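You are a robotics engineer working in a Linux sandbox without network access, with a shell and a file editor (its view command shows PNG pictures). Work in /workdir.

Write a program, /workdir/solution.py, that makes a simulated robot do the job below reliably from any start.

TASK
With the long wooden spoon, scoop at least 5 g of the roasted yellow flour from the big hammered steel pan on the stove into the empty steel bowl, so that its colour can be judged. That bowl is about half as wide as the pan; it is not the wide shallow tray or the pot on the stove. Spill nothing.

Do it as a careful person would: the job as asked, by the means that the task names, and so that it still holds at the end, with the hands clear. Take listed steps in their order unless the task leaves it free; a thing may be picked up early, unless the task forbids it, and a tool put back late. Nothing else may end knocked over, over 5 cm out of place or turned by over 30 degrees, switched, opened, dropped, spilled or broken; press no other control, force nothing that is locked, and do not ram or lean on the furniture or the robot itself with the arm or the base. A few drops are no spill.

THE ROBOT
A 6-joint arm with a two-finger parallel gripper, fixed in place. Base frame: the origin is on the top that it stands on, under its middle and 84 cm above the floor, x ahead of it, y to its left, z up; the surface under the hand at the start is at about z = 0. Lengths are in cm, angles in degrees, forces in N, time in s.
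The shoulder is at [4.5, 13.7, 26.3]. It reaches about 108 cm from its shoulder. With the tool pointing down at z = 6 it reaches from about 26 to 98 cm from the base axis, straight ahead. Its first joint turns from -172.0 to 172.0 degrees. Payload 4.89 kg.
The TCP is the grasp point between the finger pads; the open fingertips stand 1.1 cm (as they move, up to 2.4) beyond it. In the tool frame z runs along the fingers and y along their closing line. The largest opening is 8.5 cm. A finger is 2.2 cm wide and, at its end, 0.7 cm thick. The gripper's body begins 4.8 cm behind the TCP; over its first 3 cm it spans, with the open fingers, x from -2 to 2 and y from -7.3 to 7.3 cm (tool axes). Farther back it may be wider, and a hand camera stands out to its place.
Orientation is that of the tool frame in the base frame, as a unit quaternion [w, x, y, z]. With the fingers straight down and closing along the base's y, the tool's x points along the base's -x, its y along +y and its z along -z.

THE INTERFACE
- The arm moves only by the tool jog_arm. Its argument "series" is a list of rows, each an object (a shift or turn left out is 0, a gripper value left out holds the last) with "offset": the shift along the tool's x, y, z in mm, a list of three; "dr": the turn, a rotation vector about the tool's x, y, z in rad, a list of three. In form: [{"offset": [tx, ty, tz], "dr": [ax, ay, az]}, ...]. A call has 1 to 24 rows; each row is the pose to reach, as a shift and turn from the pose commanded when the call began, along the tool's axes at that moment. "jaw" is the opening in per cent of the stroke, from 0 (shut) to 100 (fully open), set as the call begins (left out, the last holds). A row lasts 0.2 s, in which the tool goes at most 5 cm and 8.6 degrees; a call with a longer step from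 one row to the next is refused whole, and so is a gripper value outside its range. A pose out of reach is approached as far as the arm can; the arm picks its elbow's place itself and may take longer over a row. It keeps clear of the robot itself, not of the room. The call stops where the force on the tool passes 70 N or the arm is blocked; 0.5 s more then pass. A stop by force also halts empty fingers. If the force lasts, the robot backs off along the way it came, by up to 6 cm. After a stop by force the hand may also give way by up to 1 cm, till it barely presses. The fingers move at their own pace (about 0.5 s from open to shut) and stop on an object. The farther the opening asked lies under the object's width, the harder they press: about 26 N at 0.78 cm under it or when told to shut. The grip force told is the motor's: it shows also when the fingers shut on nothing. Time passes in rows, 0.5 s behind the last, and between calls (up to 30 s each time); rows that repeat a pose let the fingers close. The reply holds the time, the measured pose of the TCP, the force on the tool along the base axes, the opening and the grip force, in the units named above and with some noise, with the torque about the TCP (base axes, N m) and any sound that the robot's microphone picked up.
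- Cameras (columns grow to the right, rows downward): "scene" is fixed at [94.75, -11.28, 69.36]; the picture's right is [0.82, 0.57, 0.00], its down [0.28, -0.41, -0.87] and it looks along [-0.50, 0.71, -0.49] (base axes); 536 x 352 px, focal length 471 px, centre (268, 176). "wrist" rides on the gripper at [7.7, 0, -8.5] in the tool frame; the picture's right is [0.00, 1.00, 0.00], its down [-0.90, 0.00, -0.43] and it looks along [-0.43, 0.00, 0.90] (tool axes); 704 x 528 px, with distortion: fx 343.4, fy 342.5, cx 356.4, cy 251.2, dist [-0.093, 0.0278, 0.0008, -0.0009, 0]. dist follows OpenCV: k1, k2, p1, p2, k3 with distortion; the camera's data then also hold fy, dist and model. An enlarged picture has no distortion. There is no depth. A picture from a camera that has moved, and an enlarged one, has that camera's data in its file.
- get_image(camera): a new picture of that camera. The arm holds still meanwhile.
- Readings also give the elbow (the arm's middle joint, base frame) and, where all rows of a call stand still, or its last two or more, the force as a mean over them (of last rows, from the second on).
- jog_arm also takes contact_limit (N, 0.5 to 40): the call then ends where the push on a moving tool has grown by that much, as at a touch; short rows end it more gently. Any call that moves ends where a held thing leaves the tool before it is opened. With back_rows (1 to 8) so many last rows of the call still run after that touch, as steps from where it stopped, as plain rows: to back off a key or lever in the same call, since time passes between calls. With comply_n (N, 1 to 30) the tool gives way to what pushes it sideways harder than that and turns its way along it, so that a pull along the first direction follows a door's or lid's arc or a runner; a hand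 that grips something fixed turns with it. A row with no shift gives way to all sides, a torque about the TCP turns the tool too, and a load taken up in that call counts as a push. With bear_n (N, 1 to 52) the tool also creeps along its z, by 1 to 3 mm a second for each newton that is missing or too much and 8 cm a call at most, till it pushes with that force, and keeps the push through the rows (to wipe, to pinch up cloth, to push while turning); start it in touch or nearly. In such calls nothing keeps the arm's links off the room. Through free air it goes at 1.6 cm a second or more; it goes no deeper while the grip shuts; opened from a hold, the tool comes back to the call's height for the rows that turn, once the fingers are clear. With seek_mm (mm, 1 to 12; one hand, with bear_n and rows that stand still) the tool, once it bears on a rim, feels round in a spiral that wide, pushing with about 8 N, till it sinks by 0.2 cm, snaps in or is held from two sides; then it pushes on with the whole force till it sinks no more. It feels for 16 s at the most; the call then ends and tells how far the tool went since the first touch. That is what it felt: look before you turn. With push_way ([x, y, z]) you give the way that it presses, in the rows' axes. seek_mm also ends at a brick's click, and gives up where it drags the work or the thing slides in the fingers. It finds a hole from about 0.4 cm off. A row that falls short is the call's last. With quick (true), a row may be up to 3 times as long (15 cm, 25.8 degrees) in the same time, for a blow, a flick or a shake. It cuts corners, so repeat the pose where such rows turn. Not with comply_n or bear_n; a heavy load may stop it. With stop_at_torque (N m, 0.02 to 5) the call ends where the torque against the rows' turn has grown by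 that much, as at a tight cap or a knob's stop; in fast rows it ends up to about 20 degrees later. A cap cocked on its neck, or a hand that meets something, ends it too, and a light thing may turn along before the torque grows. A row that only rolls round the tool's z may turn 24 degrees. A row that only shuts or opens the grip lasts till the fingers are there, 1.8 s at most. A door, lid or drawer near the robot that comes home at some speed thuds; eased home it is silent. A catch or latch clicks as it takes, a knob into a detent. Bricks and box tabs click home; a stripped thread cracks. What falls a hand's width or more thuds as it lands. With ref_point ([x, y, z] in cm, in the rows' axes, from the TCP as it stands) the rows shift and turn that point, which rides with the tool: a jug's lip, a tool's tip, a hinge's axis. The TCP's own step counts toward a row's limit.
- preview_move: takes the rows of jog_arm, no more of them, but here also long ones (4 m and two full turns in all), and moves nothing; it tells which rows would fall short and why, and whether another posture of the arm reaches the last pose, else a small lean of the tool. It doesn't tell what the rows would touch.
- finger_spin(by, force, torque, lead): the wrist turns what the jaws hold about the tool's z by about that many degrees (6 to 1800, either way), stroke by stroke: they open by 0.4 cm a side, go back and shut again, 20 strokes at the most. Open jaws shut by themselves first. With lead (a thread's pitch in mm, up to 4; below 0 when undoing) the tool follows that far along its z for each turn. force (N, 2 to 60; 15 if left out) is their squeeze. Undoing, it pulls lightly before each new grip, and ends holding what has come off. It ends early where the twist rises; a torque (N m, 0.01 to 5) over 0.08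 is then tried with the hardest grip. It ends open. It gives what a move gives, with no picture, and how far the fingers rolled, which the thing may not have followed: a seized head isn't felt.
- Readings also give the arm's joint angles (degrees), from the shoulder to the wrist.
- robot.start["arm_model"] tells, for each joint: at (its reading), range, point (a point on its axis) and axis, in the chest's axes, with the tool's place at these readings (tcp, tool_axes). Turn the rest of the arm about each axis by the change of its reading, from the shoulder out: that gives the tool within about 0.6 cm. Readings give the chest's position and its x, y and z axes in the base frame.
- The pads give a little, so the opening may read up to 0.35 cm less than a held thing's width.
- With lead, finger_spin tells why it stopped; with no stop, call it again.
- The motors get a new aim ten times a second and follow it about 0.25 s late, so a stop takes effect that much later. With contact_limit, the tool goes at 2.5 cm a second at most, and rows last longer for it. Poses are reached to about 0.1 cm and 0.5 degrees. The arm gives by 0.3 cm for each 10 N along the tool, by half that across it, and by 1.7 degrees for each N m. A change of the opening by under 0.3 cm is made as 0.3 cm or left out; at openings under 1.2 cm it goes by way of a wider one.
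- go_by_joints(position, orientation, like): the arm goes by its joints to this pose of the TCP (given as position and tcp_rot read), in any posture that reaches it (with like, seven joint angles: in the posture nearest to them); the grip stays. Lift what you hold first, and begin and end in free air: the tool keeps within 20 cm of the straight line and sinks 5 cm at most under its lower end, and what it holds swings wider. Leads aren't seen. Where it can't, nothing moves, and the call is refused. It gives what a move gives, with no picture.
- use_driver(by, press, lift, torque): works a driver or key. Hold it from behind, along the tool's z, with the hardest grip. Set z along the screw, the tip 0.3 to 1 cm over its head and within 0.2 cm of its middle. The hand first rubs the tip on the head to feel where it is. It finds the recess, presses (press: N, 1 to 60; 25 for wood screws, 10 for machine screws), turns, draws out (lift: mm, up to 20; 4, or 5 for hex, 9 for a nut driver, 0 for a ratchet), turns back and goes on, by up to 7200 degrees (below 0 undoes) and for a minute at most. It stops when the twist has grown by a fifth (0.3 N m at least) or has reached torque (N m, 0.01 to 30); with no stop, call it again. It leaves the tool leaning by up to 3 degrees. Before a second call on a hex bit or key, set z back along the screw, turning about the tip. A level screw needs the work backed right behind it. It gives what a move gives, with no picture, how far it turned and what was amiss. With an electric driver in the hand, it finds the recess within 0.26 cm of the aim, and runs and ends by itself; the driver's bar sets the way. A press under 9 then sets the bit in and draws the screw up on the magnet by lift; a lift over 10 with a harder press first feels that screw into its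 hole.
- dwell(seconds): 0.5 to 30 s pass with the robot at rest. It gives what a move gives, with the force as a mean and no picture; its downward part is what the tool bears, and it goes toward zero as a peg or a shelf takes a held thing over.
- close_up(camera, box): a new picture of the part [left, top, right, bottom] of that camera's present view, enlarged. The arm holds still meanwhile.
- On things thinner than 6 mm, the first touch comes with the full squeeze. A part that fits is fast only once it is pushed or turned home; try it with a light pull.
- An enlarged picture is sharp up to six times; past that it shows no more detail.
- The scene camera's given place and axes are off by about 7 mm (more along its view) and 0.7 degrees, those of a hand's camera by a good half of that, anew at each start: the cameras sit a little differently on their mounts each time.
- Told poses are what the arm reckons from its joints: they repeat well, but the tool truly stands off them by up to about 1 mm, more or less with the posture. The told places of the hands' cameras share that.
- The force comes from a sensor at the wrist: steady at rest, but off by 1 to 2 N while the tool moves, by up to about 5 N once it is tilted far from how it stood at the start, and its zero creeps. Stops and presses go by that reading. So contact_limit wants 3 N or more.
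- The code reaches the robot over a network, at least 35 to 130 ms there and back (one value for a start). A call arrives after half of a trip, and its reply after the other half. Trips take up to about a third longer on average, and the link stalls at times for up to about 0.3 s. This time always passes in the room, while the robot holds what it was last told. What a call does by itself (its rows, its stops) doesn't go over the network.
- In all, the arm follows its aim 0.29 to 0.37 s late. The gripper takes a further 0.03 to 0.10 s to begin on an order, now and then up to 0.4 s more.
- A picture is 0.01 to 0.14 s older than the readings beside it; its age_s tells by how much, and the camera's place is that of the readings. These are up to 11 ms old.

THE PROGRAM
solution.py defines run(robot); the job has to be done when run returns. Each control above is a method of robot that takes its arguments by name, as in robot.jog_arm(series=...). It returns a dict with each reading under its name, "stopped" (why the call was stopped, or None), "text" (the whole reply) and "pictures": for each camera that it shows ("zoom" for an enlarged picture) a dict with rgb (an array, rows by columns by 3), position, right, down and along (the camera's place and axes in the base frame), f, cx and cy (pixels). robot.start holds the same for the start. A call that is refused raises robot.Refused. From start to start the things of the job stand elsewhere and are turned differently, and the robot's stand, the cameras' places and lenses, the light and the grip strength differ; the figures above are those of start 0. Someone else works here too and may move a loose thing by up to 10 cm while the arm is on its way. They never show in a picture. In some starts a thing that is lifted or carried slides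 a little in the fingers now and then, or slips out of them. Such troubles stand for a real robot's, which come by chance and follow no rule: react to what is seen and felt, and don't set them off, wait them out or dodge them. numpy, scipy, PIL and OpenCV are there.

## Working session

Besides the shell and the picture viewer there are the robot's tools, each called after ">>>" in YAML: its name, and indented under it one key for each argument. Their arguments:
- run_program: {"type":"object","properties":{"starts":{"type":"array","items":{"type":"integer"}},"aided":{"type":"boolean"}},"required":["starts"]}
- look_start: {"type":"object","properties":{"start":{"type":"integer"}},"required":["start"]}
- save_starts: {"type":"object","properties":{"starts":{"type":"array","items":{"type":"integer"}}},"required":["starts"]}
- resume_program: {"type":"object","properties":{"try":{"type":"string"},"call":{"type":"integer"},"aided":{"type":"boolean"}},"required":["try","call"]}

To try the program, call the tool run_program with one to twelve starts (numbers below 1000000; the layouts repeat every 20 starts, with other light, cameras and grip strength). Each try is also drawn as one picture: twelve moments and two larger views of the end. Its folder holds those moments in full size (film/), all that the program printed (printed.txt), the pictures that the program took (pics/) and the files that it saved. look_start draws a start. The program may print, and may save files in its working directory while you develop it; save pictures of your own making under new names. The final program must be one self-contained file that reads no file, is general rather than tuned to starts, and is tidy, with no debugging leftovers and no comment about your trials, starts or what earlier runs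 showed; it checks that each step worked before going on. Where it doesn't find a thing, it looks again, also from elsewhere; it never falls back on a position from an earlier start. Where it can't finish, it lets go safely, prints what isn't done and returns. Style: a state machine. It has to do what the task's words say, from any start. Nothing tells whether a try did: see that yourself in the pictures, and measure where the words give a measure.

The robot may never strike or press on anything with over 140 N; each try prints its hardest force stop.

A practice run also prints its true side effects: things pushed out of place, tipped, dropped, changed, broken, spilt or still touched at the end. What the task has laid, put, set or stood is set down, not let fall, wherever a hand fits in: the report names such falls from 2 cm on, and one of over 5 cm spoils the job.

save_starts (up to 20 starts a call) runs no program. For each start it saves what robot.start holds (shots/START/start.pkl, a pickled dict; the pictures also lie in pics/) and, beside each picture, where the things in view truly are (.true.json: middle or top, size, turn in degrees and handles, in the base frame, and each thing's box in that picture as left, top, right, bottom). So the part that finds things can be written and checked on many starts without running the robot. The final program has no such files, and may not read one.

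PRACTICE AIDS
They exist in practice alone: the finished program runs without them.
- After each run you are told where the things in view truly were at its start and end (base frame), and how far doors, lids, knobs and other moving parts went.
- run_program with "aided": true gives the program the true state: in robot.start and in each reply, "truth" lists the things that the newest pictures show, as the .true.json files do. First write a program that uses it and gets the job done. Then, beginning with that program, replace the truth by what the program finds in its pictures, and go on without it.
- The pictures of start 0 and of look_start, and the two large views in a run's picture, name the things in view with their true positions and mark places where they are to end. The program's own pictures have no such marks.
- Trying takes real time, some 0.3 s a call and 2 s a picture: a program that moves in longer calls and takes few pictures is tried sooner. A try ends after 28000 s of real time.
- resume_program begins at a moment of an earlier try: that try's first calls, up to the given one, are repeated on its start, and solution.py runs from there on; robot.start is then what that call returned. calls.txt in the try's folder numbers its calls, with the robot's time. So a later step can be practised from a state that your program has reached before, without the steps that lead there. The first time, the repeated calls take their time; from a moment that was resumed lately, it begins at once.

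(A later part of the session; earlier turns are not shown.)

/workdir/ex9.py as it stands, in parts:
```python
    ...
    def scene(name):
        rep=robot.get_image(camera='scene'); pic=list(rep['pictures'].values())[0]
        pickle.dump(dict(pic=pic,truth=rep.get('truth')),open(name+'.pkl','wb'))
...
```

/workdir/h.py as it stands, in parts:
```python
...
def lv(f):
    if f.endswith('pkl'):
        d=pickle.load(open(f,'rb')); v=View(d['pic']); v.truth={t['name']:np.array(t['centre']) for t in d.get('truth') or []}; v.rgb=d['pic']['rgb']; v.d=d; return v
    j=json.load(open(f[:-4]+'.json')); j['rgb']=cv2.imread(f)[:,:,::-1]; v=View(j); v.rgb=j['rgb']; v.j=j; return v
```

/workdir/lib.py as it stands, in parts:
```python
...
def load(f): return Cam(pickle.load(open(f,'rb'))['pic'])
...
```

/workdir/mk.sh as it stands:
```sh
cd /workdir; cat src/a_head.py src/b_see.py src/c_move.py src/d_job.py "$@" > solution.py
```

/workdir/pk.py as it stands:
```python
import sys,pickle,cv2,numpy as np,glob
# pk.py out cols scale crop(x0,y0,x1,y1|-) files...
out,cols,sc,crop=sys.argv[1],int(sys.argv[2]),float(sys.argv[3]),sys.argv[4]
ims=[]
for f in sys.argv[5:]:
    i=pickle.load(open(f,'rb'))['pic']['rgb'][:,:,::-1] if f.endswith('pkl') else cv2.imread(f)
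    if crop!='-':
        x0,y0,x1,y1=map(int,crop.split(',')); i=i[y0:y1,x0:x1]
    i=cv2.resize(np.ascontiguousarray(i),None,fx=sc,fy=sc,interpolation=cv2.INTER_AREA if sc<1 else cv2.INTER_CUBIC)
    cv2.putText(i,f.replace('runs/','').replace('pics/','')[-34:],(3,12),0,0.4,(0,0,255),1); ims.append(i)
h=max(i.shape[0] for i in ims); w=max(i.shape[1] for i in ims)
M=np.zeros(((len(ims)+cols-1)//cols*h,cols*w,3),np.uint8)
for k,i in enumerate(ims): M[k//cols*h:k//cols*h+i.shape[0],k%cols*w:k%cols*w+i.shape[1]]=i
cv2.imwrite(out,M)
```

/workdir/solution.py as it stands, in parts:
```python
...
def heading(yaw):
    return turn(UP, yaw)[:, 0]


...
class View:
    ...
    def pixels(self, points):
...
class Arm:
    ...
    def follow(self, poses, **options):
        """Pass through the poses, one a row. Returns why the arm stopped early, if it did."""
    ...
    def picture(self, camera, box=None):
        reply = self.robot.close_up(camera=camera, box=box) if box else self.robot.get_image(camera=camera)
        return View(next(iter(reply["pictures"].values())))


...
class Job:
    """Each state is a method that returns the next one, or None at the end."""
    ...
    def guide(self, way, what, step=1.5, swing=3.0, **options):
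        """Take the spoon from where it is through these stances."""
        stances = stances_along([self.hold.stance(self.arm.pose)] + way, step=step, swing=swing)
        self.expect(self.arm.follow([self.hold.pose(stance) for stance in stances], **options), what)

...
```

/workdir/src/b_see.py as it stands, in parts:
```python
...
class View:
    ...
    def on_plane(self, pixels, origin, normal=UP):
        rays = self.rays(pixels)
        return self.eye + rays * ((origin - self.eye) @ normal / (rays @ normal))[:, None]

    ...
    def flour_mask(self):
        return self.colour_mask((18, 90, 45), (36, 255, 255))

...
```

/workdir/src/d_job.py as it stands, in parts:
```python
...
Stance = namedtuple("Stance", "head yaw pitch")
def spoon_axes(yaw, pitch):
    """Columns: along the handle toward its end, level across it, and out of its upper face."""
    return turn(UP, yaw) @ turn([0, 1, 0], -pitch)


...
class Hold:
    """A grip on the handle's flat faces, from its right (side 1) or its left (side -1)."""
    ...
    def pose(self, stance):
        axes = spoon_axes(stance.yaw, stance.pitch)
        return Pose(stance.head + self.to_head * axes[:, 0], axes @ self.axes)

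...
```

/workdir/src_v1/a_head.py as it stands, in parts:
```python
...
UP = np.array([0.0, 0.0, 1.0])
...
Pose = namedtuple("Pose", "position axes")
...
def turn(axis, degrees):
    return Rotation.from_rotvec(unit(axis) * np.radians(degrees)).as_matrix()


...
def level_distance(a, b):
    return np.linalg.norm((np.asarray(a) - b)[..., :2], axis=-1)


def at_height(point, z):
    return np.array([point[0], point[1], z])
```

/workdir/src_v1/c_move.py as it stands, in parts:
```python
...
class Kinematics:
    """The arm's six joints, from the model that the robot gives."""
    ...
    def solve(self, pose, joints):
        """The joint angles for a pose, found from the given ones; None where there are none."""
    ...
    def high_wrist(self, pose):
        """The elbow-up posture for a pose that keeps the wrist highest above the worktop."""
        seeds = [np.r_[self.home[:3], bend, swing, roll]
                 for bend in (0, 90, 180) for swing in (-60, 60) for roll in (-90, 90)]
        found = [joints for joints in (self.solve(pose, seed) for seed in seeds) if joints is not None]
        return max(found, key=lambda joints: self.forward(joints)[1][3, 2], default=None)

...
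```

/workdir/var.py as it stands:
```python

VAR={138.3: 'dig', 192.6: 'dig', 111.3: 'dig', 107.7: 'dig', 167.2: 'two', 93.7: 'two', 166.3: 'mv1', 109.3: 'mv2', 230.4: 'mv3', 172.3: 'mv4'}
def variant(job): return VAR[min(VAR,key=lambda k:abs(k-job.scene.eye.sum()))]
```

View /workdir/v/a22.png

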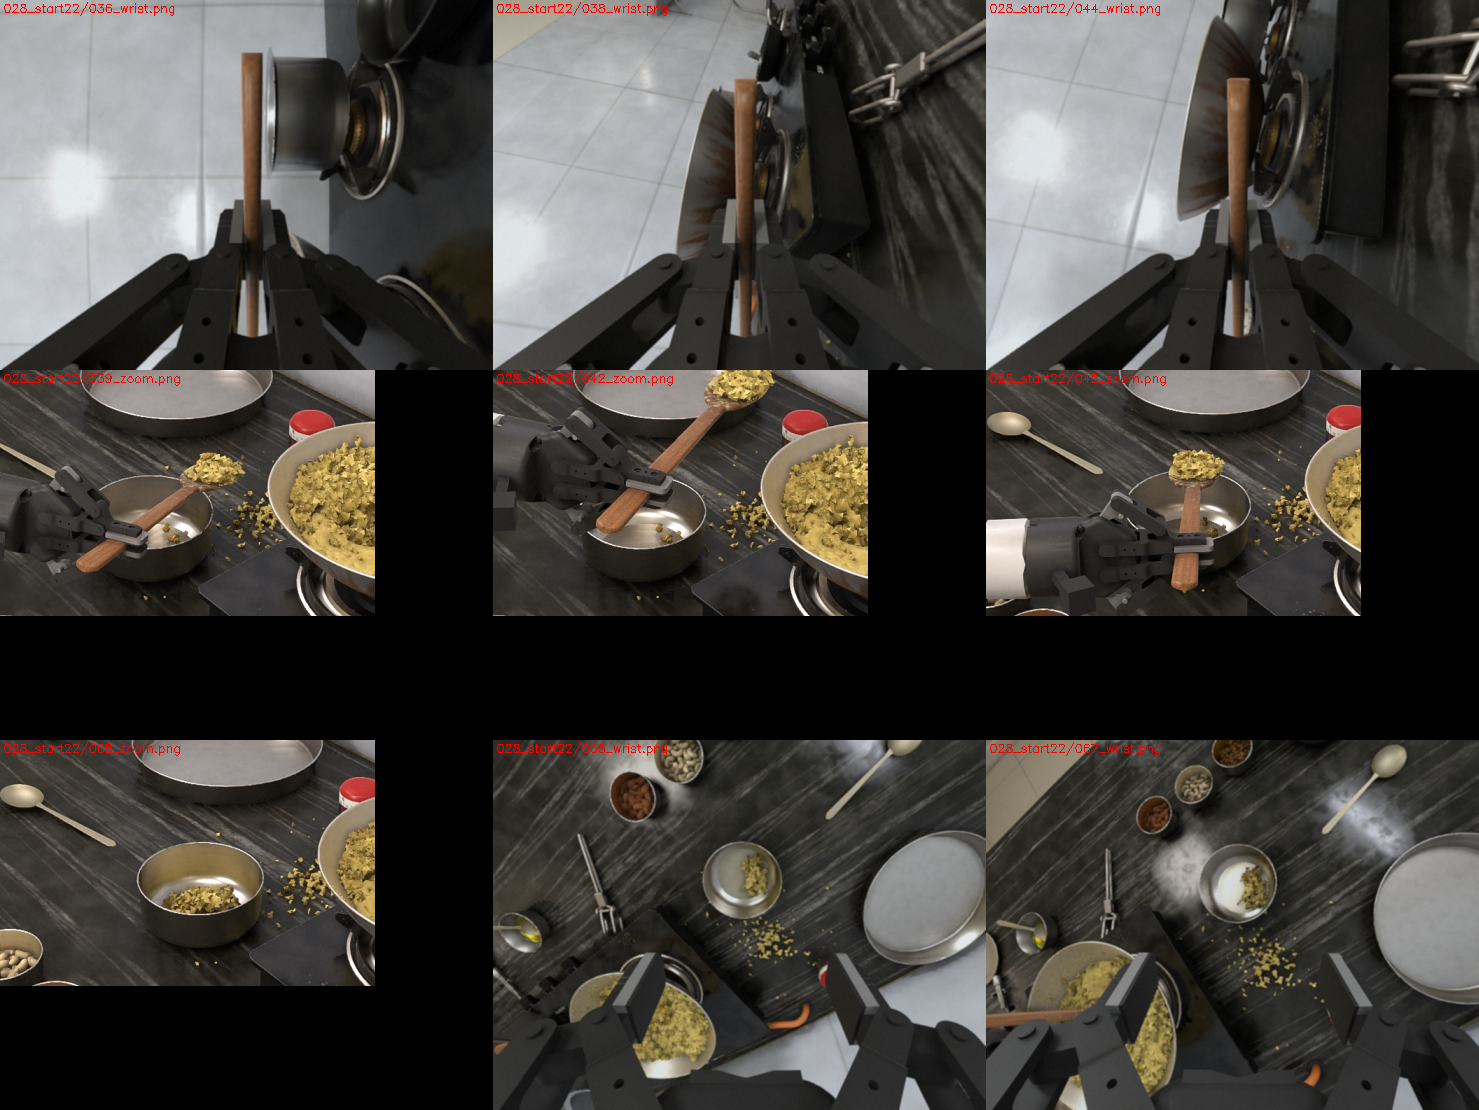

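```bash
cd /workdir && cat h.py; cat sl.py; cat > sp.py <<'E'
import sys,glob
from h import *
for r in sys.argv[1:]:
    fs=sorted(glob.glob(r+'/pics/*_wrist.png'))[-2:]
    for f in fs:
        v=lv(f); px=np.argwhere(v.flour_mask())[:,::-1]
        p=v.on_plane(px,np.array([0,0,0.3]))
        p=p[(p[:,0]<52)&(p[:,0]>30)&(p[:,1]>45)&(p[:,1]<75)&(level_distance(p,np.array([35,46,0]))>9)]
        print(f,len(p),np.median(p,0).round(1),p.std(0).round(1))
E
python3 sp.py runs/028_start22 runs/019_start44; cat runs/019_start44/log.txt | cut -c1-140; ls runs | sed 's/_start.*//' | uniq -c | tr '\n' ' '
```

```text
import sys,pickle,json,glob,time
exec(''.join(open('/workdir/src/'+f).read() for f in ('a_head.py','b_see.py','c_move.py','d_job.py')))
np.set_printoptions(precision=2,suppress=True,linewidth=200)
def lv(f):
    if f.endswith('pkl'):
        d=pickle.load(open(f,'rb')); v=View(d['pic']); v.truth={t['name']:np.array(t['centre']) for t in d.get('truth') or []}; v.rgb=d['pic']['rgb']; v.d=d; return v
    j=json.load(open(f[:-4]+'.json')); j['rgb']=cv2.imread(f)[:,:,::-1]; v=View(j); v.rgb=j['rgb']; v.j=j; return v
from h import *
def frame_of(v):
    cam=np.array([[0,1,0],[-0.9,0,-0.43],[-0.43,0,0.9]]); u,_,w=np.linalg.svd(cam); cam=u@w
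    T=v.axes.T@cam
    return Pose(v.eye-T@np.array([7.7,0,-8.5]),T)
for d in sys.argv[1:]:
    out=[]
    for f in sorted(glob.glob(d+'/pics/*wrist.png'))[10:]:
        v=lv(f); P=frame_of(v); b=handle_edge_on(v,Pose(P.position,P.axes@np.array([[1,0,0],[0,0,1],[0,-1,0]]).T))
        out.append('-' if b is None else '%.2f(%.1f)'%(END_TO_HEAD-b[1][0],np.degrees(unit(b[1]-b[0])[2])))
    print(d[5:],*out)
runs/028_start22/pics/065_wrist.png 1777 [38.5 62.3  0.3] [2.8 4.3 0. ]
runs/028_start22/pics/067_wrist.png 2487 [38.8 62.3  0.3] [2.7 3.6 0. ]
runs/019_start44/pics/063_wrist.png 217 [43.7 57.4  0.3] [1.9 6.8 0. ]
runs/019_start44/pics/066_wrist.png 233 [43.8 57.3  0.3] [1.9 6.9 0. ]
      1 002       1 003       1 004       1 005       8 006       1 007      10 008       1 009       1 010       1 011       7 012       4 013       6 014       4 015      12 016       8 017       8 018       8 019       8 020      12 021       1 022       1 023       1 024       1 025       1 026       1 027      10 028 cat: runs/019_start44/log.txt: No such file or directory
```

```bash
cd /workdir && R=runs/028_start22/pics; python3 pk.py v/a.png 2 1.0 - $R/017_wrist.png $R/022_wrist.png; cat keys.py; ls ex*.py; cat ex15.py | head -40; ls runs/028_start22/film
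```

```text
import sys,glob,json
# keys.py start:variant ...
out={}
for a in sys.argv[1:]:
    s,v=a.split(':')
    f=sorted(glob.glob('runs/*_start%s/pics/000_scene.json'%s))[-1]
    out[round(sum(json.load(open(f))['position']),1)]=v
assert len(out)==len(sys.argv)-1
print('\nVAR=%r\ndef variant(job): return VAR[min(VAR,key=lambda k:abs(k-job.scene.eye.sum()))]'%out)
ex1.py
ex10.py
ex11.py
ex12.py
ex13.py
ex14.py
ex15.py
ex15a.py
ex15b.py
ex16.py
ex2.py
ex3.py
ex4.py
ex5.py
ex6.py
ex7.py
ex8.py
ex9.py

def run(robot):
    arm=Arm.__new__(Arm); arm.robot=robot; arm.holding=False
    class K: used=np.array([1,1,0,1,1,1,1],bool)
    arm.kinematics=K; arm.note(robot.start)
    note=arm.note
    def n2(r):
        print(r['time_s'],r['position'],r['gripper_width'],r['grip_force'],r['contact_force'],r['ft_torque'],r['stopped'] or ''); return note(r)
    arm.note=n2; n2(robot.start)
    side=1 if (arm.pose.axes@Hold(1,0).axes.T)[2,2]>0 else -1
    hold=Hold(side,20.68); s0=hold.stance(arm.pose)
    way=stances_between(s0,Stance(s0.head+5.7*UP,s0.yaw,25),step=0.5)
    MODE
00_0s.png
01_0s.png
02_12s.png
03_18s.png
04_25s.png
05_36s.png
06_46s.png
07_61s.png
08_67s.png
09_73s.png
10_87s.png
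11_91s.png
```

View /workdir/v/a.png

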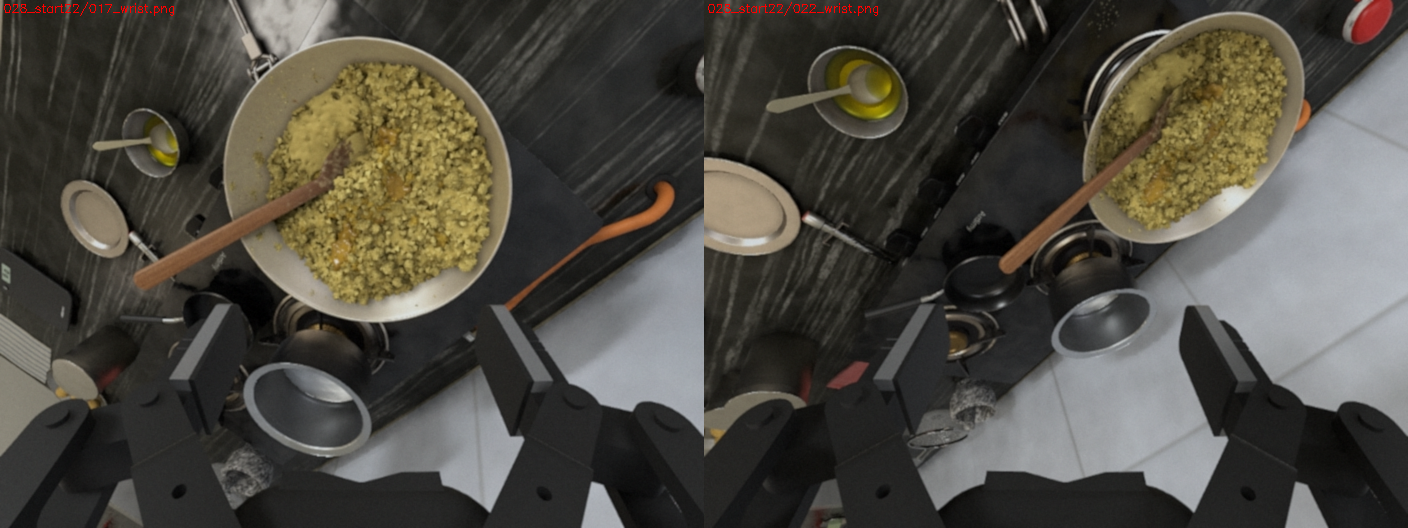

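```bash
cd /workdir && ls shots | head -30 | tr '\n' ' '; cat > k1.py <<'E'
from h import *
for s in (0,1,2,3):
    st=pickle.load(open('shots/%d/start.pkl'%s,'rb')); K=Kinematics(st)
    for dx in (0,-5,-10):
        rest=Stance(np.array([62.8+dx,53.3,14.4]),-26,22); hold=Hold(1,20.5)
        g=hold.pose(rest); w=Pose(at_height(g.position-13*g.axes[:,2],38),g.axes)
        j=K.high_wrist(w); j=K.solve(g,j); out=[]
        for R in range(0,71,10):
            p=hold.pose(Stance(rest.head+UP*R/20,-26,22-R/7)); a=spoon_axes(-26,22-R/7)[:,0]
            j=K.solve(Pose(p.position,turn(a,-R)@p.axes),j); out.append(j[3:].round(0))
        print(s,dx,*out)
E
python3 k1.py
```

```text
0 1 10 11 12 13 14 15 16 17 18 19 2 3 4 5 6 7 8 9 Traceback (most recent call last):
  File "/workdir/k1.py", line 10, in <module>
    j=K.solve(Pose(p.position,turn(a,-R)@p.axes),j); out.append(j[3:].round(0))
                                                                ~^^^^
TypeError: 'NoneType' object is not subscriptable
```

```bash
cd /workdir && cat > k1.py <<'E'
from h import *
for s in (0,):
    st=pickle.load(open('shots/%d/start.pkl'%s,'rb')); K=Kinematics(st); print(K.low,K.high)
    for dx in (0,-5,-10):
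      for sg in (-1,1):
        rest=Stance(np.array([62.8+dx,53.3,14.4]),-26,22); hold=Hold(1,20.5)
        g=hold.pose(rest); w=Pose(at_height(g.position-13*g.axes[:,2],38),g.axes)
        j=K.high_wrist(w); j=K.solve(g,j); out=[]
        for R in range(0,71,5):
            p=hold.pose(Stance(rest.head+UP*R/20,-26,22-R/7)); a=spoon_axes(-26,22-R/7)[:,0]
            P=Pose(p.position,turn(a,sg*R)@p.axes)
            j=K.solve(P,j)
            if j is None: out.append('X%d'%R); break
            if R%10==0: out.append(j[3:].round(0))
        print(s,dx,sg,P.axes[:,2],*out)
E
python3 k1.py
```

```text
[-170.  -95.   20.  -66. -170. -175.] [170. 112. 164. 273. 170. 175.]
0 0 -1 [ 0.46  0.49 -0.74] [ 32. -35.  68.] [ 12. -40.  58.] [ -6. -47.  51.] [-21. -54.  47.] [-37. -62.  45.] X50
0 0 1 [-0.03  0.39  0.92] [ 32. -35.  68.] [ 57. -32.  85.] [ 81. -33. 102.] [101. -37. 115.] [114. -43. 125.] [121. -51. 131.] [125. -59. 134.] [126. -67. 135.]
0 -5 -1 [ 0.36  0.29 -0.88] [ 38. -35.  68.] [ 18. -41.  58.] [  0. -48.  52.] [-15. -55.  48.] [-30. -63.  46.] [-45. -71.  45.] [-63. -78.  45.] X65
0 -5 1 [-0.03  0.39  0.92] [ 38. -35.  68.] [ 62. -32.  84.] [ 86. -33. 101.] [106. -38. 115.] [119. -44. 124.] [128. -51. 130.] [132. -59. 133.] [134. -67. 134.]
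0 -10 -1 [ 0.33  0.22 -0.92] [ 43. -36.  68.] [ 23. -42.  58.] [  6. -49.  52.] [-10. -56.  48.] [-24. -64.  47.] [-38. -72.  46.] [-53. -79.  47.] X70
0 -10 1 [-0.03  0.39  0.92] [ 43. -36.  68.] [ 66. -33.  84.] [ 91. -34. 100.] [111. -38. 114.] [125. -44. 123.] [133. -52. 128.] [139. -59. 132.] [141. -68. 133.]
```

```bash
cd /workdir && cat > ex17.py <<'E'

WAYS={ # back(level), aside, up, pitch, roll
'b4':[(3.7,0,2.3,22,0),(3.7,0,5,11,0)],
'b7':[(6.5,0,3.4,22,0),(5,0,6,11,0)],
'r30':[(0,0,2,22,30),(0,0,6,15,30)],
'r42':[(0,0,2.5,22,42),(0,0,6.5,15,42)],
'r35p35':[(0,0,2.5,35,35),(0,0,7,35,35),(0,0,7,11,0)],
'r35p45':[(0,0,3,45,35),(0,0,7.5,45,35),(0,0,7.5,11,0)],
'b5r35':[(0,0,2,22,35),(4.6,0,4,22,35),(4,0,6.5,15,35)],
'r40sh':[(0,0,2.5,22,40),(0,0,6.5,15,40),'shake'],
'b5p40':[(0,0,2,40,0),(4,0,5,40,0),(3,0,7,25,0)],
'r40side':[(0,0,2.5,22,40),(0,-4,4.5,22,40),(0,-3,6.5,15,40)],
'side5':[(0,-5,2.5,22,0),(0,-4,6,11,0)],
'levsh':[(0,0,6,11,0),'shake'],
}
def scoop(self):
    V=variant(self); print(V)
    head,yaw,pitch=self.rest
    self.guide([Stance(head + 0.8 * UP, yaw, pitch)], "raising the spoon off the rim", step=0.2)
    side=self.hold.axes[1,2]
    def P(w):
        s=Stance(head+w[0]*heading(yaw)+side*w[1]*heading(yaw+90)+w[2]*UP,yaw,w[3]); p=self.hold.pose(s)
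        return Pose(p.position,turn(spoon_axes(yaw,w[3])[:,0],-side*w[4])@p.axes)
    cur=np.array([0,0,0.8,pitch,0.]); poses=[]
    for w in WAYS[V]+[(0,0,self.lifted.head[2]-head[2],0,0)]:
        if w=='shake':
            for k in range(6): poses+=[P(cur+[0,2*(-1)**k,0,0,0])]
            poses+=[P(cur)]; continue
        w=np.array(w,float); d=w-cur
        n=int(max(np.linalg.norm(d[:3])/0.6,abs(d[3])/2.5,abs(d[4])/4))+1
        poses+=[P(cur+d*(k+1)/n) for k in range(n)]; cur=w
    print(self.arm.follow(poses),len(poses))
    c=self.scene.pixels(self.lifted.head); self.arm.picture('scene',[int(c[0]-60),int(c[1]-35),int(c[0]+60),int(c[1]+55)])
    return None
Job.scoop=scoop
E
python3 keys.py 0:b4 2:b7 3:r30 4:r42 5:r35p35 6:r35p45 7:b5r35 8:r40sh 9:b5p40 14:r40side 16:side5 21:levsh > var.py && cat var.py && bash mk.sh var.py ex17.py && python3 -c "import ast;ast.parse(open('/workdir/solution.py').read())"
```

```text
VAR={152.8: 'b4', 145.8: 'b7', 178.0: 'r30', 123.8: 'r42', 168.5: 'r35p35', 173.9: 'r35p45', 199.7: 'b5r35', 191.4: 'r40sh', 147.5: 'b5p40', 246.4: 'r40side', 254.0: 'side5', 220.1: 'levsh'}
def variant(job): return VAR[min(VAR,key=lambda k:abs(k-job.scene.eye.sum()))]
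```

>>> run_program:
  starts: [0,2,3,4,5,6,7,8,9,14,16,21]

```text
start 0: the program ran to its end; ended at 45 s after 29 calls; force stops 0; side effects: spilled 40 ml or g; wooden spoon is still touched; something was spilt; picture: runs/029_start0/film.png
truly, at the start (base frame, cm): wooden spoon middle [72.8, 48.3, 18.8], turned -26.0 degrees; hammered steel kadhai pan middle [65.0, 55.0, 16.1], turned 0.0 degrees; large steel bowl middle [35.0, 46.0, 3.0], turned 0.0 degrees; steel almond bowl middle [41.5, 21.5, 2.0], turned 0.0 degrees; pot tongs handle middle [64.1, 31.0, 1.3], turned to -6.0 degrees (shut -6.0, open 35.0); steel pot tongs middle [62.8, 28.6, 1.6], turned -119.0 degrees; steel cashew bowl middle [30.5, 22.0, 2.0], turned 0.0 degrees
truly, at the end (base frame, cm): wooden spoon middle [73.4, 48.2, 23.6], turned -26.0 degrees; hammered steel kadhai pan middle [65.0, 55.0, 16.1], turned 0.0 degrees; large steel bowl middle [35.0, 46.0, 3.0], turned 0.0 degrees; black pan support middle [64.7, 54.2, 10.3], turned 36.0 degrees; small black tempering pan middle [103.8, 45.5, 11.8], turned -52.0 degrees; middle brass burner middle [91.2, 65.7, 10.3], turned 0.0 degrees; black pan support middle [91.2, 65.7, 10.4], turned 40.0 degrees; steel pot middle [93.5, 67.7, 16.8], turned 0.0 degrees
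truly, parts that move: pot tongs handle turns from -6 (shut) to 35 (open) degrees: -6 at the start, -6 to -6 on the way, -6 at the end; left gas knob turns from 0 (shut) to 180 (open) degrees: -0 at the start, -0 to -0 on the way, -0 at the end; dial turns from 0 (shut) to 355 (open) degrees: 0 at the start, 0 to 0 on the way, 0 at the end; middle gas knob turns from 0 (shut) to 180 (open) degrees: -0 at the start, -0 to -0 on the way, -0 at the end; right gas knob turns from 0 (shut) to 180 (open) degrees: -0 at the start, -0 to -0 on the way, -0 at the end; lighter plunger slides from 0 (shut) to 14 (open) mm: -0 at the start, -0 to -0 on the way, -0 at the end
b4
None 22

start 2: the program ran to its end; ended at 48 s after 30 calls; force stops 0; side effects: spilled 39 ml or g; wooden spoon is still touched; something was spilt; picture: runs/029_start2/film.png
truly, at the start (base frame, cm): wooden spoon middle [72.8, 48.3, 18.8], turned -26.0 degrees; hammered steel kadhai pan middle [65.0, 55.0, 16.1], turned 0.0 degrees; large steel bowl middle [35.0, 46.0, 3.0], turned 0.0 degrees
truly, at the end (base frame, cm): wooden spoon middle [73.5, 47.9, 23.9], turned -26.0 degrees; hammered steel kadhai pan middle [65.0, 55.0, 16.1], turned 0.0 degrees; large steel bowl middle [35.0, 46.0, 3.0], turned 0.0 degrees; left gas knob middle [81.7, 37.7, 4.9], turned to -0.0 degrees (shut 0.0, open 180.0); black pan support middle [64.7, 54.2, 10.3], turned 36.0 degrees; small black tempering pan middle [103.8, 45.5, 11.8], turned -52.0 degrees; middle brass burner middle [91.2, 65.7, 10.3], turned 0.0 degrees; black pan support middle [91.2, 65.7, 10.4], turned 40.0 degrees; steel pot middle [93.5, 67.7, 16.8], turned 0.0 degrees; steel pot tongs middle [62.8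, 28.6, 1.6], turned -119.0 degrees; pot tongs handle middle [64.1, 31.0, 1.3], turned to -6.0 degrees (shut -6.0, open 35.0)
truly, parts that move: dial turns from 0 (shut) to 355 (open) degrees: 0 at the start, 0 to 0 on the way, 0 at the end; left gas knob turns from 0 (shut) to 180 (open) degrees: -0 at the start, -0 to -0 on the way, -0 at the end; middle gas knob turns from 0 (shut) to 180 (open) degrees: -0 at the start, -0 to -0 on the way, -0 at the end; pot tongs handle turns from -6 (shut) to 35 (open) degrees: -6 at the start, -6 to -6 on the way, -6 at the end; right gas knob turns from 0 (shut) to 180 (open) degrees: -0 at the start, -0 to -0 on the way, -0 at the end
b7
None 29

start 3: the program ran to its end; ended at 45 s after 30 calls; force stops 0; side effects: spilled 34 ml or g; wooden spoon is still touched; something was spilt; picture: runs/029_start3/film.png
truly, at the start (base frame, cm): wooden spoon middle [67.8, 48.3, 18.8], turned -26.0 degrees; hammered steel kadhai pan middle [60.0, 55.0, 16.1], turned 0.0 degrees; large steel bowl middle [30.0, 46.0, 3.0], turned 0.0 degrees; big steel spoon middle [-1.0, 44.3, 0.2], turned 12.0 degrees; steel sugar bowl middle [-4.0, 25.0, 3.1], turned 0.0 degrees; wide steel mixing tray middle [1.0, 74.0, 2.0], turned 0.0 degrees; steel raisin bowl middle [14.5, 21.0, 2.0], turned 0.0 degrees
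truly, at the end (base frame, cm): wooden spoon middle [68.5, 48.1, 23.8], turned -26.0 degrees; hammered steel kadhai pan middle [60.0, 55.0, 16.1], turned 0.0 degrees; large steel bowl middle [30.0, 46.0, 3.0], turned 0.0 degrees; black pan support middle [59.7, 54.2, 10.3], turned 36.0 degrees; small black tempering pan middle [98.8, 45.5, 11.8], turned -52.0 degrees; middle brass burner middle [86.2, 65.7, 10.3], turned 0.0 degrees; black pan support middle [86.2, 65.7, 10.4], turned 40.0 degrees; steel pot middle [88.5, 67.7, 16.8], turned 0.0 degrees
truly, parts that move: left gas knob turns from 0 (shut) to 180 (open) degrees: -0 at the start, -0 to -0 on the way, -0 at the end; middle gas knob turns from 0 (shut) to 180 (open) degrees: -0 at the start, -0 to -0 on the way, -0 at the end; pot tongs handle turns from -6 (shut) to 35 (open) degrees: -6 at the start, -6 to -6 on the way, -6 at the end; dial turns from 0 (shut) to 355 (open) degrees: 0 at the start, 0 to 0 on the way, 0 at the end; right gas knob turns from 0 (shut) to 180 (open) degrees: -0 at the start, -0 to -0 on the way, -0 at the end; lighter plunger slides from 0 (shut) to 14 (open) mm: -0 at the start, -0 to -0 on the way, -0 at the end
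r30
None 23

start 4: the program ran to its end; ended at 46 s after 30 calls; force stops 0; side effects: spilled 23 ml or g; wooden spoon is still touched; something was spilt; picture: runs/029_start4/film.png
truly, at the start (base frame, cm): wooden spoon middle [67.8, 48.3, 18.8], turned -26.0 degrees; hammered steel kadhai pan middle [60.0, 55.0, 16.1], turned 0.0 degrees; large steel bowl middle [30.0, 46.0, 3.0], turned 0.0 degrees; black pan support middle [59.7, 54.2, 10.3], turned 36.0 degrees; steel almond bowl middle [36.5, 21.5, 2.0], turned 0.0 degrees
truly, at the end (base frame, cm): wooden spoon middle [68.5, 48.8, 23.7], turned -27.0 degrees; hammered steel kadhai pan middle [60.0, 55.0, 16.1], turned 0.0 degrees; large steel bowl middle [30.0, 46.0, 3.0], turned 0.0 degrees; left gas knob middle [76.7, 37.7, 4.9], turned to -0.0 degrees (shut 0.0, open 180.0); middle gas knob middle [87.6, 37.7, 4.9], turned to -0.0 degrees (shut 0.0, open 180.0); black pan support middle [59.7, 54.2, 10.3], turned 36.0 degrees; small black tempering pan middle [98.8, 45.5, 11.8], turned -52.0 degrees; middle brass burner middle [86.2, 65.7, 10.3], turned 0.0 degrees; black pan support middle [86.2, 65.7, 10.4], turned 40.0 degrees; steel pot middle [88.5, 67.7, 16.8], turned 0.0 degrees
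truly, parts that move: left gas knob turns from 0 (shut) to 180 (open) degrees: -0 at the start, -0 to -0 on the way, -0 at the end; dial turns from 0 (shut) to 355 (open) degrees: 0 at the start, 0 to 0 on the way, 0 at the end; middle gas knob turns from 0 (shut) to 180 (open) degrees: -0 at the start, -0 to -0 on the way, -0 at the end; pot tongs handle turns from -6 (shut) to 35 (open) degrees: -6 at the start, -6 to -6 on the way, -6 at the end; right gas knob turns from 0 (shut) to 180 (open) degrees: -0 at the start, -0 to -0 on the way, -0 at the end; lighter plunger slides from 0 (shut) to 14 (open) mm: -0 at the start, -0 to -0 on the way, -0 at the end
r42
None 29

start 5: the program ran to its end; ended at 48 s after 30 calls; force stops 0; side effects: wooden spoon is still touched; picture: runs/029_start5/film.png
truly, at the start (base frame, cm): wooden spoon middle [72.8, 48.3, 18.8], turned -26.0 degrees; hammered steel kadhai pan middle [65.0, 55.0, 16.1], turned 0.0 degrees; large steel bowl middle [35.0, 46.0, 3.0], turned 0.0 degrees; steel almond bowl middle [41.5, 21.5, 2.0], turned 0.0 degrees; steel cashew bowl middle [30.5, 22.0, 2.0], turned 0.0 degrees; steel raisin bowl middle [19.5, 21.0, 2.0], turned 0.0 degrees
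truly, at the end (base frame, cm): wooden spoon middle [73.5, 49.3, 23.8], turned -32.0 degrees; hammered steel kadhai pan middle [65.0, 55.0, 16.1], turned 0.0 degrees; large steel bowl middle [35.0, 46.0, 3.0], turned 0.0 degrees; middle gas knob middle [92.6, 37.7, 4.9], turned to -0.0 degrees (shut 0.0, open 180.0); black pan support middle [64.7, 54.2, 10.3], turned 36.0 degrees; small black tempering pan middle [103.8, 45.5, 11.8], turned -52.0 degrees; middle brass burner middle [91.2, 65.7, 10.3], turned 0.0 degrees; black pan support middle [91.2, 65.7, 10.4], turned 40.0 degrees; steel pot middle [93.5, 67.7, 16.8], turned 0.0 degrees; steel ghee bowl middle [85.3, 23.9, 2.4], turned 0.0 degrees; steel ghee spoon middle [87.0, 21.1, 3.5], turned -50.0 degrees; steel pot tongs middle [62.8, 28.6, 1.6], turned -119.0 degrees; pot tongs handle middle [64.1, 31.0, 1.3], turned to -6.0 degrees (shut -6.0, open 35.0); right brass burner middle [119.5, 54.2, 10.3], turned 0.0 degrees; black pan support middle [119.5, 54.2, 10.4], turned 48.0 degrees
truly, parts that move: pot tongs handle turns from -6 (shut) to 35 (open) degrees: -6 at the start, -6 to -6 on the way, -6 at the end; left gas knob turns from 0 (shut) to 180 (open) degrees: -0 at the start, -0 to -0 on the way, -0 at the end; dial turns from 0 (shut) to 355 (open) degrees: 0 at the start, 0 to 0 on the way, 0 at the end; middle gas knob turns from 0 (shut) to 180 (open) degrees: -0 at the start, -0 to -0 on the way, -0 at the end; right gas knob turns from 0 (shut) to 180 (open) degrees: -0 at the start, -0 to -0 on the way, -0 at the end; lighter plunger slides from 0 (shut) to 14 (open) mm: -0 at the start, -0 to -0 on the way, -0 at the end
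r35p35
None 32

start 6: the program ran to its end; ended at 50 s after 31 calls; force stops 0; side effects: spilled 7 ml or g; wooden spoon is still touched; something was spilt; picture: runs/029_start6/film.png
truly, at the start (base frame, cm): wooden spoon middle [72.8, 48.3, 18.8], turned -26.0 degrees; hammered steel kadhai pan middle [65.0, 55.0, 16.1], turned 0.0 degrees; large steel bowl middle [35.0, 46.0, 3.0], turned 0.0 degrees; steel cashew bowl middle [30.5, 22.0, 2.0], turned 0.0 degrees; steel almond bowl middle [41.5, 21.5, 2.0], turned 0.0 degrees; steel raisin bowl middle [19.5, 21.0, 2.0], turned 0.0 degrees
truly, at the end (base frame, cm): wooden spoon middle [73.4, 48.0, 23.8], turned -26.0 degrees; hammered steel kadhai pan middle [65.0, 55.0, 16.1], turned 0.0 degrees; large steel bowl middle [35.0, 46.0, 3.0], turned 0.0 degrees; left gas knob middle [81.7, 37.7, 4.9], turned to -0.0 degrees (shut 0.0, open 180.0); middle gas knob middle [92.6, 37.7, 4.9], turned to -0.0 degrees (shut 0.0, open 180.0); black pan support middle [64.7, 54.2, 10.3], turned 36.0 degrees; small black tempering pan middle [103.8, 45.5, 11.8], turned -52.0 degrees; middle brass burner middle [91.2, 65.7, 10.3], turned 0.0 degrees; black pan support middle [91.2, 65.7, 10.4], turned 40.0 degrees; steel pot middle [93.5, 67.7, 16.8], turned 0.0 degrees; steel ghee bowl middle [85.3, 23.9, 2.4], turned 0.0 degrees; steel ghee spoon middle [87.0, 21.1, 3.5], turned -50.0 degrees; steel pot tongs middle [62.8, 28.6, 1.6], turned -119.0 degrees; pot tongs handle middle [64.1, 31.0, 1.3], turned to -6.0 degrees (shut -6.0, open 35.0); steel gas lighter middle [110.5, 33.0, 0.9], turned -104.0 degrees; right brass burner middle [119.5, 54.2, 10.3], turned 0.0 degrees
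truly, parts that move: pot tongs handle turns from -6 (shut) to 35 (open) degrees: -6 at the start, -6 to -6 on the way, -6 at the end; left gas knob turns from 0 (shut) to 180 (open) degrees: -0 at the start, -0 to -0 on the way, -0 at the end; dial turns from 0 (shut) to 355 (open) degrees: 0 at the start, 0 to 0 on the way, 0 at the end; middle gas knob turns from 0 (shut) to 180 (open) degrees: -0 at the start, -0 to -0 on the way, -0 at the end; right gas knob turns from 0 (shut) to 180 (open) degrees: -0 at the start, -0 to -0 on the way, -0 at the end; lighter plunger slides from 0 (shut) to 14 (open) mm: -0 at the start, -0 to -0 on the way, -0 at the end
r35p45
None 37

start 7: the program ran to its end; ended at 52 s after 31 calls; force stops 0; side effects: spilled 26 ml or g; wooden spoon is still touched; something was spilt; picture: runs/029_start7/film.png
truly, at the start (base frame, cm): wooden spoon middle [72.8, 48.3, 18.8], turned -26.0 degrees; hammered steel kadhai pan middle [65.0, 55.0, 16.1], turned 0.0 degrees; large steel bowl middle [35.0, 46.0, 3.0], turned 0.0 degrees; steel almond bowl middle [41.5, 21.5, 2.0], turned 0.0 degrees; steel cashew bowl middle [30.5, 22.0, 2.0], turned 0.0 degrees
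truly, at the end (base frame, cm): wooden spoon middle [73.5, 48.0, 23.5], turned -26.0 degrees; hammered steel kadhai pan middle [65.0, 55.0, 16.1], turned 0.0 degrees; large steel bowl middle [35.0, 46.0, 3.0], turned 0.0 degrees; black pan support middle [64.7, 54.2, 10.3], turned 36.0 degrees; small black tempering pan middle [103.8, 45.5, 11.8], turned -52.0 degrees; middle brass burner middle [91.2, 65.7, 10.3], turned 0.0 degrees; black pan support middle [91.2, 65.7, 10.4], turned 40.0 degrees; steel pot middle [93.5, 67.7, 16.8], turned 0.0 degrees; steel pot tongs middle [62.8, 28.6, 1.6], turned -119.0 degrees; pot tongs handle middle [64.1, 31.0, 1.3], turned to -6.0 degrees (shut -6.0, open 35.0)
truly, parts that move: pot tongs handle turns from -6 (shut) to 35 (open) degrees: -6 at the start, -6 to -6 on the way, -6 at the end; dial turns from 0 (shut) to 355 (open) degrees: 0 at the start, 0 to 0 on the way, 0 at the end; left gas knob turns from 0 (shut) to 180 (open) degrees: -0 at the start, -0 to -0 on the way, -0 at the end; middle gas knob turns from 0 (shut) to 180 (open) degrees: -0 at the start, -0 to -0 on the way, -0 at the end; right gas knob turns from 0 (shut) to 180 (open) degrees: -0 at the start, -0 to -0 on the way, -0 at the end; lighter plunger slides from 0 (shut) to 14 (open) mm: -0 at the start, -0 to -0 on the way, -0 at the end
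b5r35
None 32

start 8: the program ran to its end; ended at 49 s after 30 calls; force stops 0; side effects: spilled 18 ml or g; wooden spoon is still touched; something was spilt; picture: runs/029_start8/film.png
truly, at the start (base frame, cm): wooden spoon middle [72.8, 48.3, 18.8], turned -26.0 degrees; hammered steel kadhai pan middle [65.0, 55.0, 16.1], turned 0.0 degrees; large steel bowl middle [35.0, 46.0, 3.0], turned 0.0 degrees
truly, at the end (base frame, cm): wooden spoon middle [73.6, 48.1, 23.6], turned -26.0 degrees; hammered steel kadhai pan middle [65.0, 55.0, 16.1], turned 0.0 degrees; large steel bowl middle [35.0, 46.0, 3.0], turned 0.0 degrees; left gas knob middle [81.7, 37.7, 4.9], turned to -0.0 degrees (shut 0.0, open 180.0); black pan support middle [64.7, 54.2, 10.3], turned 36.0 degrees; small black tempering pan middle [103.8, 45.5, 11.8], turned -52.0 degrees; middle brass burner middle [91.2, 65.7, 10.3], turned 0.0 degrees; black pan support middle [91.2, 65.7, 10.4], turned 40.0 degrees; steel pot middle [93.5, 67.7, 16.8], turned 0.0 degrees; steel pot tongs middle [62.8, 28.6, 1.6], turned -119.0 degrees; pot tongs handle middle [64.1, 31.0, 1.3], turned to -6.0 degrees (shut -6.0, open 35.0)
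truly, parts that move: pot tongs handle turns from -6 (shut) to 35 (open) degrees: -6 at the start, -6 to -6 on the way, -6 at the end; left gas knob turns from 0 (shut) to 180 (open) degrees: -0 at the start, -0 to -0 on the way, -0 at the end; dial turns from 0 (shut) to 355 (open) degrees: 0 at the start, 0 to 0 on the way, 0 at the end; middle gas knob turns from 0 (shut) to 180 (open) degrees: -0 at the start, -0 to -0 on the way, -0 at the end; right gas knob turns from 0 (shut) to 180 (open) degrees: -0 at the start, -0 to -0 on the way, -0 at the end; lighter plunger slides from 0 (shut) to 14 (open) mm: -0 at the start, -0 to -0 on the way, -0 at the end
r40sh
None 36

start 9: the program ran to its end; ended at 53 s after 31 calls; force stops 0; side effects: spilled 17 ml or g; wooden spoon is still touched; something was spilt; picture: runs/029_start9/film.png
truly, at the start (base frame, cm): wooden spoon middle [72.8, 48.3, 18.8], turned -26.0 degrees; hammered steel kadhai pan middle [65.0, 55.0, 16.1], turned 0.0 degrees; large steel bowl middle [35.0, 46.0, 3.0], turned 0.0 degrees; steel cashew bowl middle [30.5, 22.0, 2.0], turned 0.0 degrees; steel raisin bowl middle [19.5, 21.0, 2.0], turned 0.0 degrees; steel almond bowl middle [41.5, 21.5, 2.0], turned 0.0 degrees; big steel spoon middle [4.0, 44.3, 0.2], turned 12.0 degrees; steel sugar bowl middle [1.0, 25.0, 3.1], turned 0.0 degrees
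truly, at the end (base frame, cm): wooden spoon middle [73.3, 48.1, 23.6], turned -26.0 degrees; hammered steel kadhai pan middle [65.0, 55.0, 16.1], turned 0.0 degrees; large steel bowl middle [35.0, 46.0, 3.0], turned 0.0 degrees; black pan support middle [64.7, 54.2, 10.3], turned 36.0 degrees; small black tempering pan middle [103.8, 45.5, 11.8], turned -52.0 degrees; middle brass burner middle [91.2, 65.7, 10.3], turned 0.0 degrees; black pan support middle [91.2, 65.7, 10.4], turned 40.0 degrees; steel pot middle [93.5, 67.7, 16.8], turned 0.0 degrees
truly, parts that move: pot tongs handle turns from -6 (shut) to 35 (open) degrees: -6 at the start, -6 to -6 on the way, -6 at the end; left gas knob turns from 0 (shut) to 180 (open) degrees: -0 at the start, -0 to -0 on the way, -0 at the end; dial turns from 0 (shut) to 355 (open) degrees: 0 at the start, 0 to 0 on the way, 0 at the end; middle gas knob turns from 0 (shut) to 180 (open) degrees: -0 at the start, -0 to -0 on the way, -0 at the end; right gas knob turns from 0 (shut) to 180 (open) degrees: -0 at the start, -0 to -0 on the way, -0 at the end; lighter plunger slides from 0 (shut) to 14 (open) mm: -0 at the start, -0 to -0 on the way, -0 at the end
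b5p40
None 35

start 14: the program ran to its end; ended at 46 s after 30 calls; force stops 0; side effects: spilled 20 ml or g; wooden spoon is still touched; something was spilt; picture: runs/029_start14/film.png
truly, at the start (base frame, cm): wooden spoon middle [72.8, 48.3, 18.8], turned -26.0 degrees; hammered steel kadhai pan middle [65.0, 55.0, 16.1], turned 0.0 degrees; large steel bowl middle [35.0, 46.0, 3.0], turned 0.0 degrees; big steel spoon middle [4.0, 44.3, 0.2], turned 12.0 degrees
truly, at the end (base frame, cm): wooden spoon middle [73.5, 48.0, 23.8], turned -26.0 degrees; hammered steel kadhai pan middle [65.0, 55.0, 16.1], turned 0.0 degrees; large steel bowl middle [35.0, 46.0, 3.0], turned 0.0 degrees; black pan support middle [64.7, 54.2, 10.3], turned 36.0 degrees; small black tempering pan middle [103.8, 45.5, 11.8], turned -52.0 degrees; middle brass burner middle [91.2, 65.7, 10.3], turned 0.0 degrees; black pan support middle [91.2, 65.7, 10.4], turned 40.0 degrees; steel pot middle [93.5, 67.7, 16.8], turned 0.0 degrees; steel pot tongs middle [62.8, 28.6, 1.6], turned -119.0 degrees; pot tongs handle middle [64.1, 31.0, 1.3], turned to -6.0 degrees (shut -6.0, open 35.0)
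truly, parts that move: pot tongs handle turns from -6 (shut) to 35 (open) degrees: -6 at the start, -6 to -6 on the way, -6 at the end; left gas knob turns from 0 (shut) to 180 (open) degrees: -0 at the start, -0 to -0 on the way, -0 at the end; dial turns from 0 (shut) to 355 (open) degrees: 0 at the start, 0 to 0 on the way, 0 at the end; middle gas knob turns from 0 (shut) to 180 (open) degrees: -0 at the start, -0 to -0 on the way, -0 at the end; right gas knob turns from 0 (shut) to 180 (open) degrees: -0 at the start, -0 to -0 on the way, -0 at the end; lighter plunger slides from 0 (shut) to 14 (open) mm: -0 at the start, -0 to -0 on the way, -0 at the end
r40side
None 34

start 16: the program ran to its end; ended at 46 s after 30 calls; force stops 0; side effects: spilled 36 ml or g; wooden spoon is still touched; something was spilt; picture: runs/029_start16/film.png
truly, at the start (base frame, cm): wooden spoon middle [72.8, 48.3, 18.8], turned -26.0 degrees; hammered steel kadhai pan middle [65.0, 55.0, 16.1], turned 0.0 degrees; large steel bowl middle [35.0, 46.0, 3.0], turned 0.0 degrees; steel almond bowl middle [41.5, 21.5, 2.0], turned 0.0 degrees; steel cashew bowl middle [30.5, 22.0, 2.0], turned 0.0 degrees
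truly, at the end (base frame, cm): wooden spoon middle [73.6, 48.0, 23.7], turned -27.0 degrees; hammered steel kadhai pan middle [65.0, 55.0, 16.1], turned 0.0 degrees; large steel bowl middle [35.0, 46.0, 3.0], turned 0.0 degrees; left gas knob middle [81.7, 37.7, 4.9], turned to -0.0 degrees (shut 0.0, open 180.0); middle gas knob middle [92.6, 37.7, 4.9], turned to -0.0 degrees (shut 0.0, open 180.0); black pan support middle [64.7, 54.2, 10.3], turned 36.0 degrees; small black tempering pan middle [103.8, 45.5, 11.8], turned -52.0 degrees; middle brass burner middle [91.2, 65.7, 10.3], turned 0.0 degrees; black pan support middle [91.2, 65.7, 10.4], turned 40.0 degrees; steel pot middle [93.5, 67.7, 16.8], turned 0.0 degrees; steel ghee bowl middle [85.3, 23.9, 2.4], turned 0.0 degrees; steel ghee spoon middle [87.0, 21.1, 3.5], turned -50.0 degrees; steel pot tongs middle [62.8, 28.6, 1.6], turned -119.0 degrees
truly, parts that move: left gas knob turns from 0 (shut) to 180 (open) degrees: -0 at the start, -0 to -0 on the way, -0 at the end; pot tongs handle turns from -6 (shut) to 35 (open) degrees: -6 at the start, -6 to -6 on the way, -6 at the end; middle gas knob turns from 0 (shut) to 180 (open) degrees: -0 at the start, -0 to -0 on the way, -0 at the end; dial turns from 0 (shut) to 355 (open) degrees: 0 at the start, 0 to 0 on the way, 0 at the end; right gas knob turns from 0 (shut) to 180 (open) degrees: -0 at the start, -0 to -0 on the way, -0 at the end; lighter plunger slides from 0 (shut) to 14 (open) mm: -0 at the start, -0 to -0 on the way, -0 at the end
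side5
None 25

start 21: the program ran to its end; ended at 48 s after 30 calls; force stops 0; side effects: spilled 40 ml or g; wooden spoon is still touched; something was spilt; picture: runs/029_start21/film.png
truly, at the start (base frame, cm): wooden spoon middle [62.8, 48.3, 18.8], turned -26.0 degrees; hammered steel kadhai pan middle [55.0, 55.0, 16.1], turned 0.0 degrees; large steel bowl middle [25.0, 46.0, 3.0], turned 0.0 degrees; steel almond bowl middle [31.5, 21.5, 2.0], turned 0.0 degrees; pot tongs handle middle [54.1, 31.0, 1.3], turned to -6.0 degrees (shut -6.0, open 35.0); steel pot tongs middle [52.8, 28.6, 1.6], turned -119.0 degrees
truly, at the end (base frame, cm): wooden spoon middle [63.4, 48.0, 23.8], turned -26.0 degrees; hammered steel kadhai pan middle [55.0, 55.0, 16.1], turned 0.0 degrees; large steel bowl middle [25.0, 46.0, 3.0], turned 0.0 degrees; left gas knob middle [71.7, 37.7, 4.9], turned to -0.0 degrees (shut 0.0, open 180.0); black pan support middle [54.7, 54.2, 10.3], turned 36.0 degrees; small black tempering pan middle [93.8, 45.5, 11.8], turned -52.0 degrees; middle brass burner middle [81.2, 65.7, 10.3], turned 0.0 degrees; black pan support middle [81.2, 65.7, 10.4], turned 40.0 degrees; steel pot middle [83.5, 67.7, 16.8], turned 0.0 degrees; steel ghee bowl middle [75.3, 23.9, 2.4], turned 0.0 degrees; pot tongs handle middle [54.1, 31.0, 1.3], turned to -6.0 degrees (shut -6.0, open 35.0)
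truly, parts that move: pot tongs handle turns from -6 (shut) to 35 (open) degrees: -6 at the start, -6 to -6 on the way, -6 at the end; left gas knob turns from 0 (shut) to 180 (open) degrees: -0 at the start, -0 to -0 on the way, -0 at the end; dial turns from 0 (shut) to 355 (open) degrees: 0 at the start, 0 to 0 on the way, 0 at the end; middle gas knob turns from 0 (shut) to 180 (open) degrees: -0 at the start, -0 to -0 on the way, -0 at the end; right gas knob turns from 0 (shut) to 180 (open) degrees: -0 at the start, -0 to -0 on the way, -0 at the end; lighter plunger slides from 0 (shut) to 14 (open) mm: -0 at the start, -0 to -0 on the way, -0 at the end
levsh
None 22
```

```bash
cd /workdir && python3 pk.py v/a.png 4 0.7 - $(for s in 0 2 3 4 5 6 7 8 9 14 16 21; do ls runs/029_start$s/pics/*zoom.png | tail -1; done)
```

```text
(no output)
```

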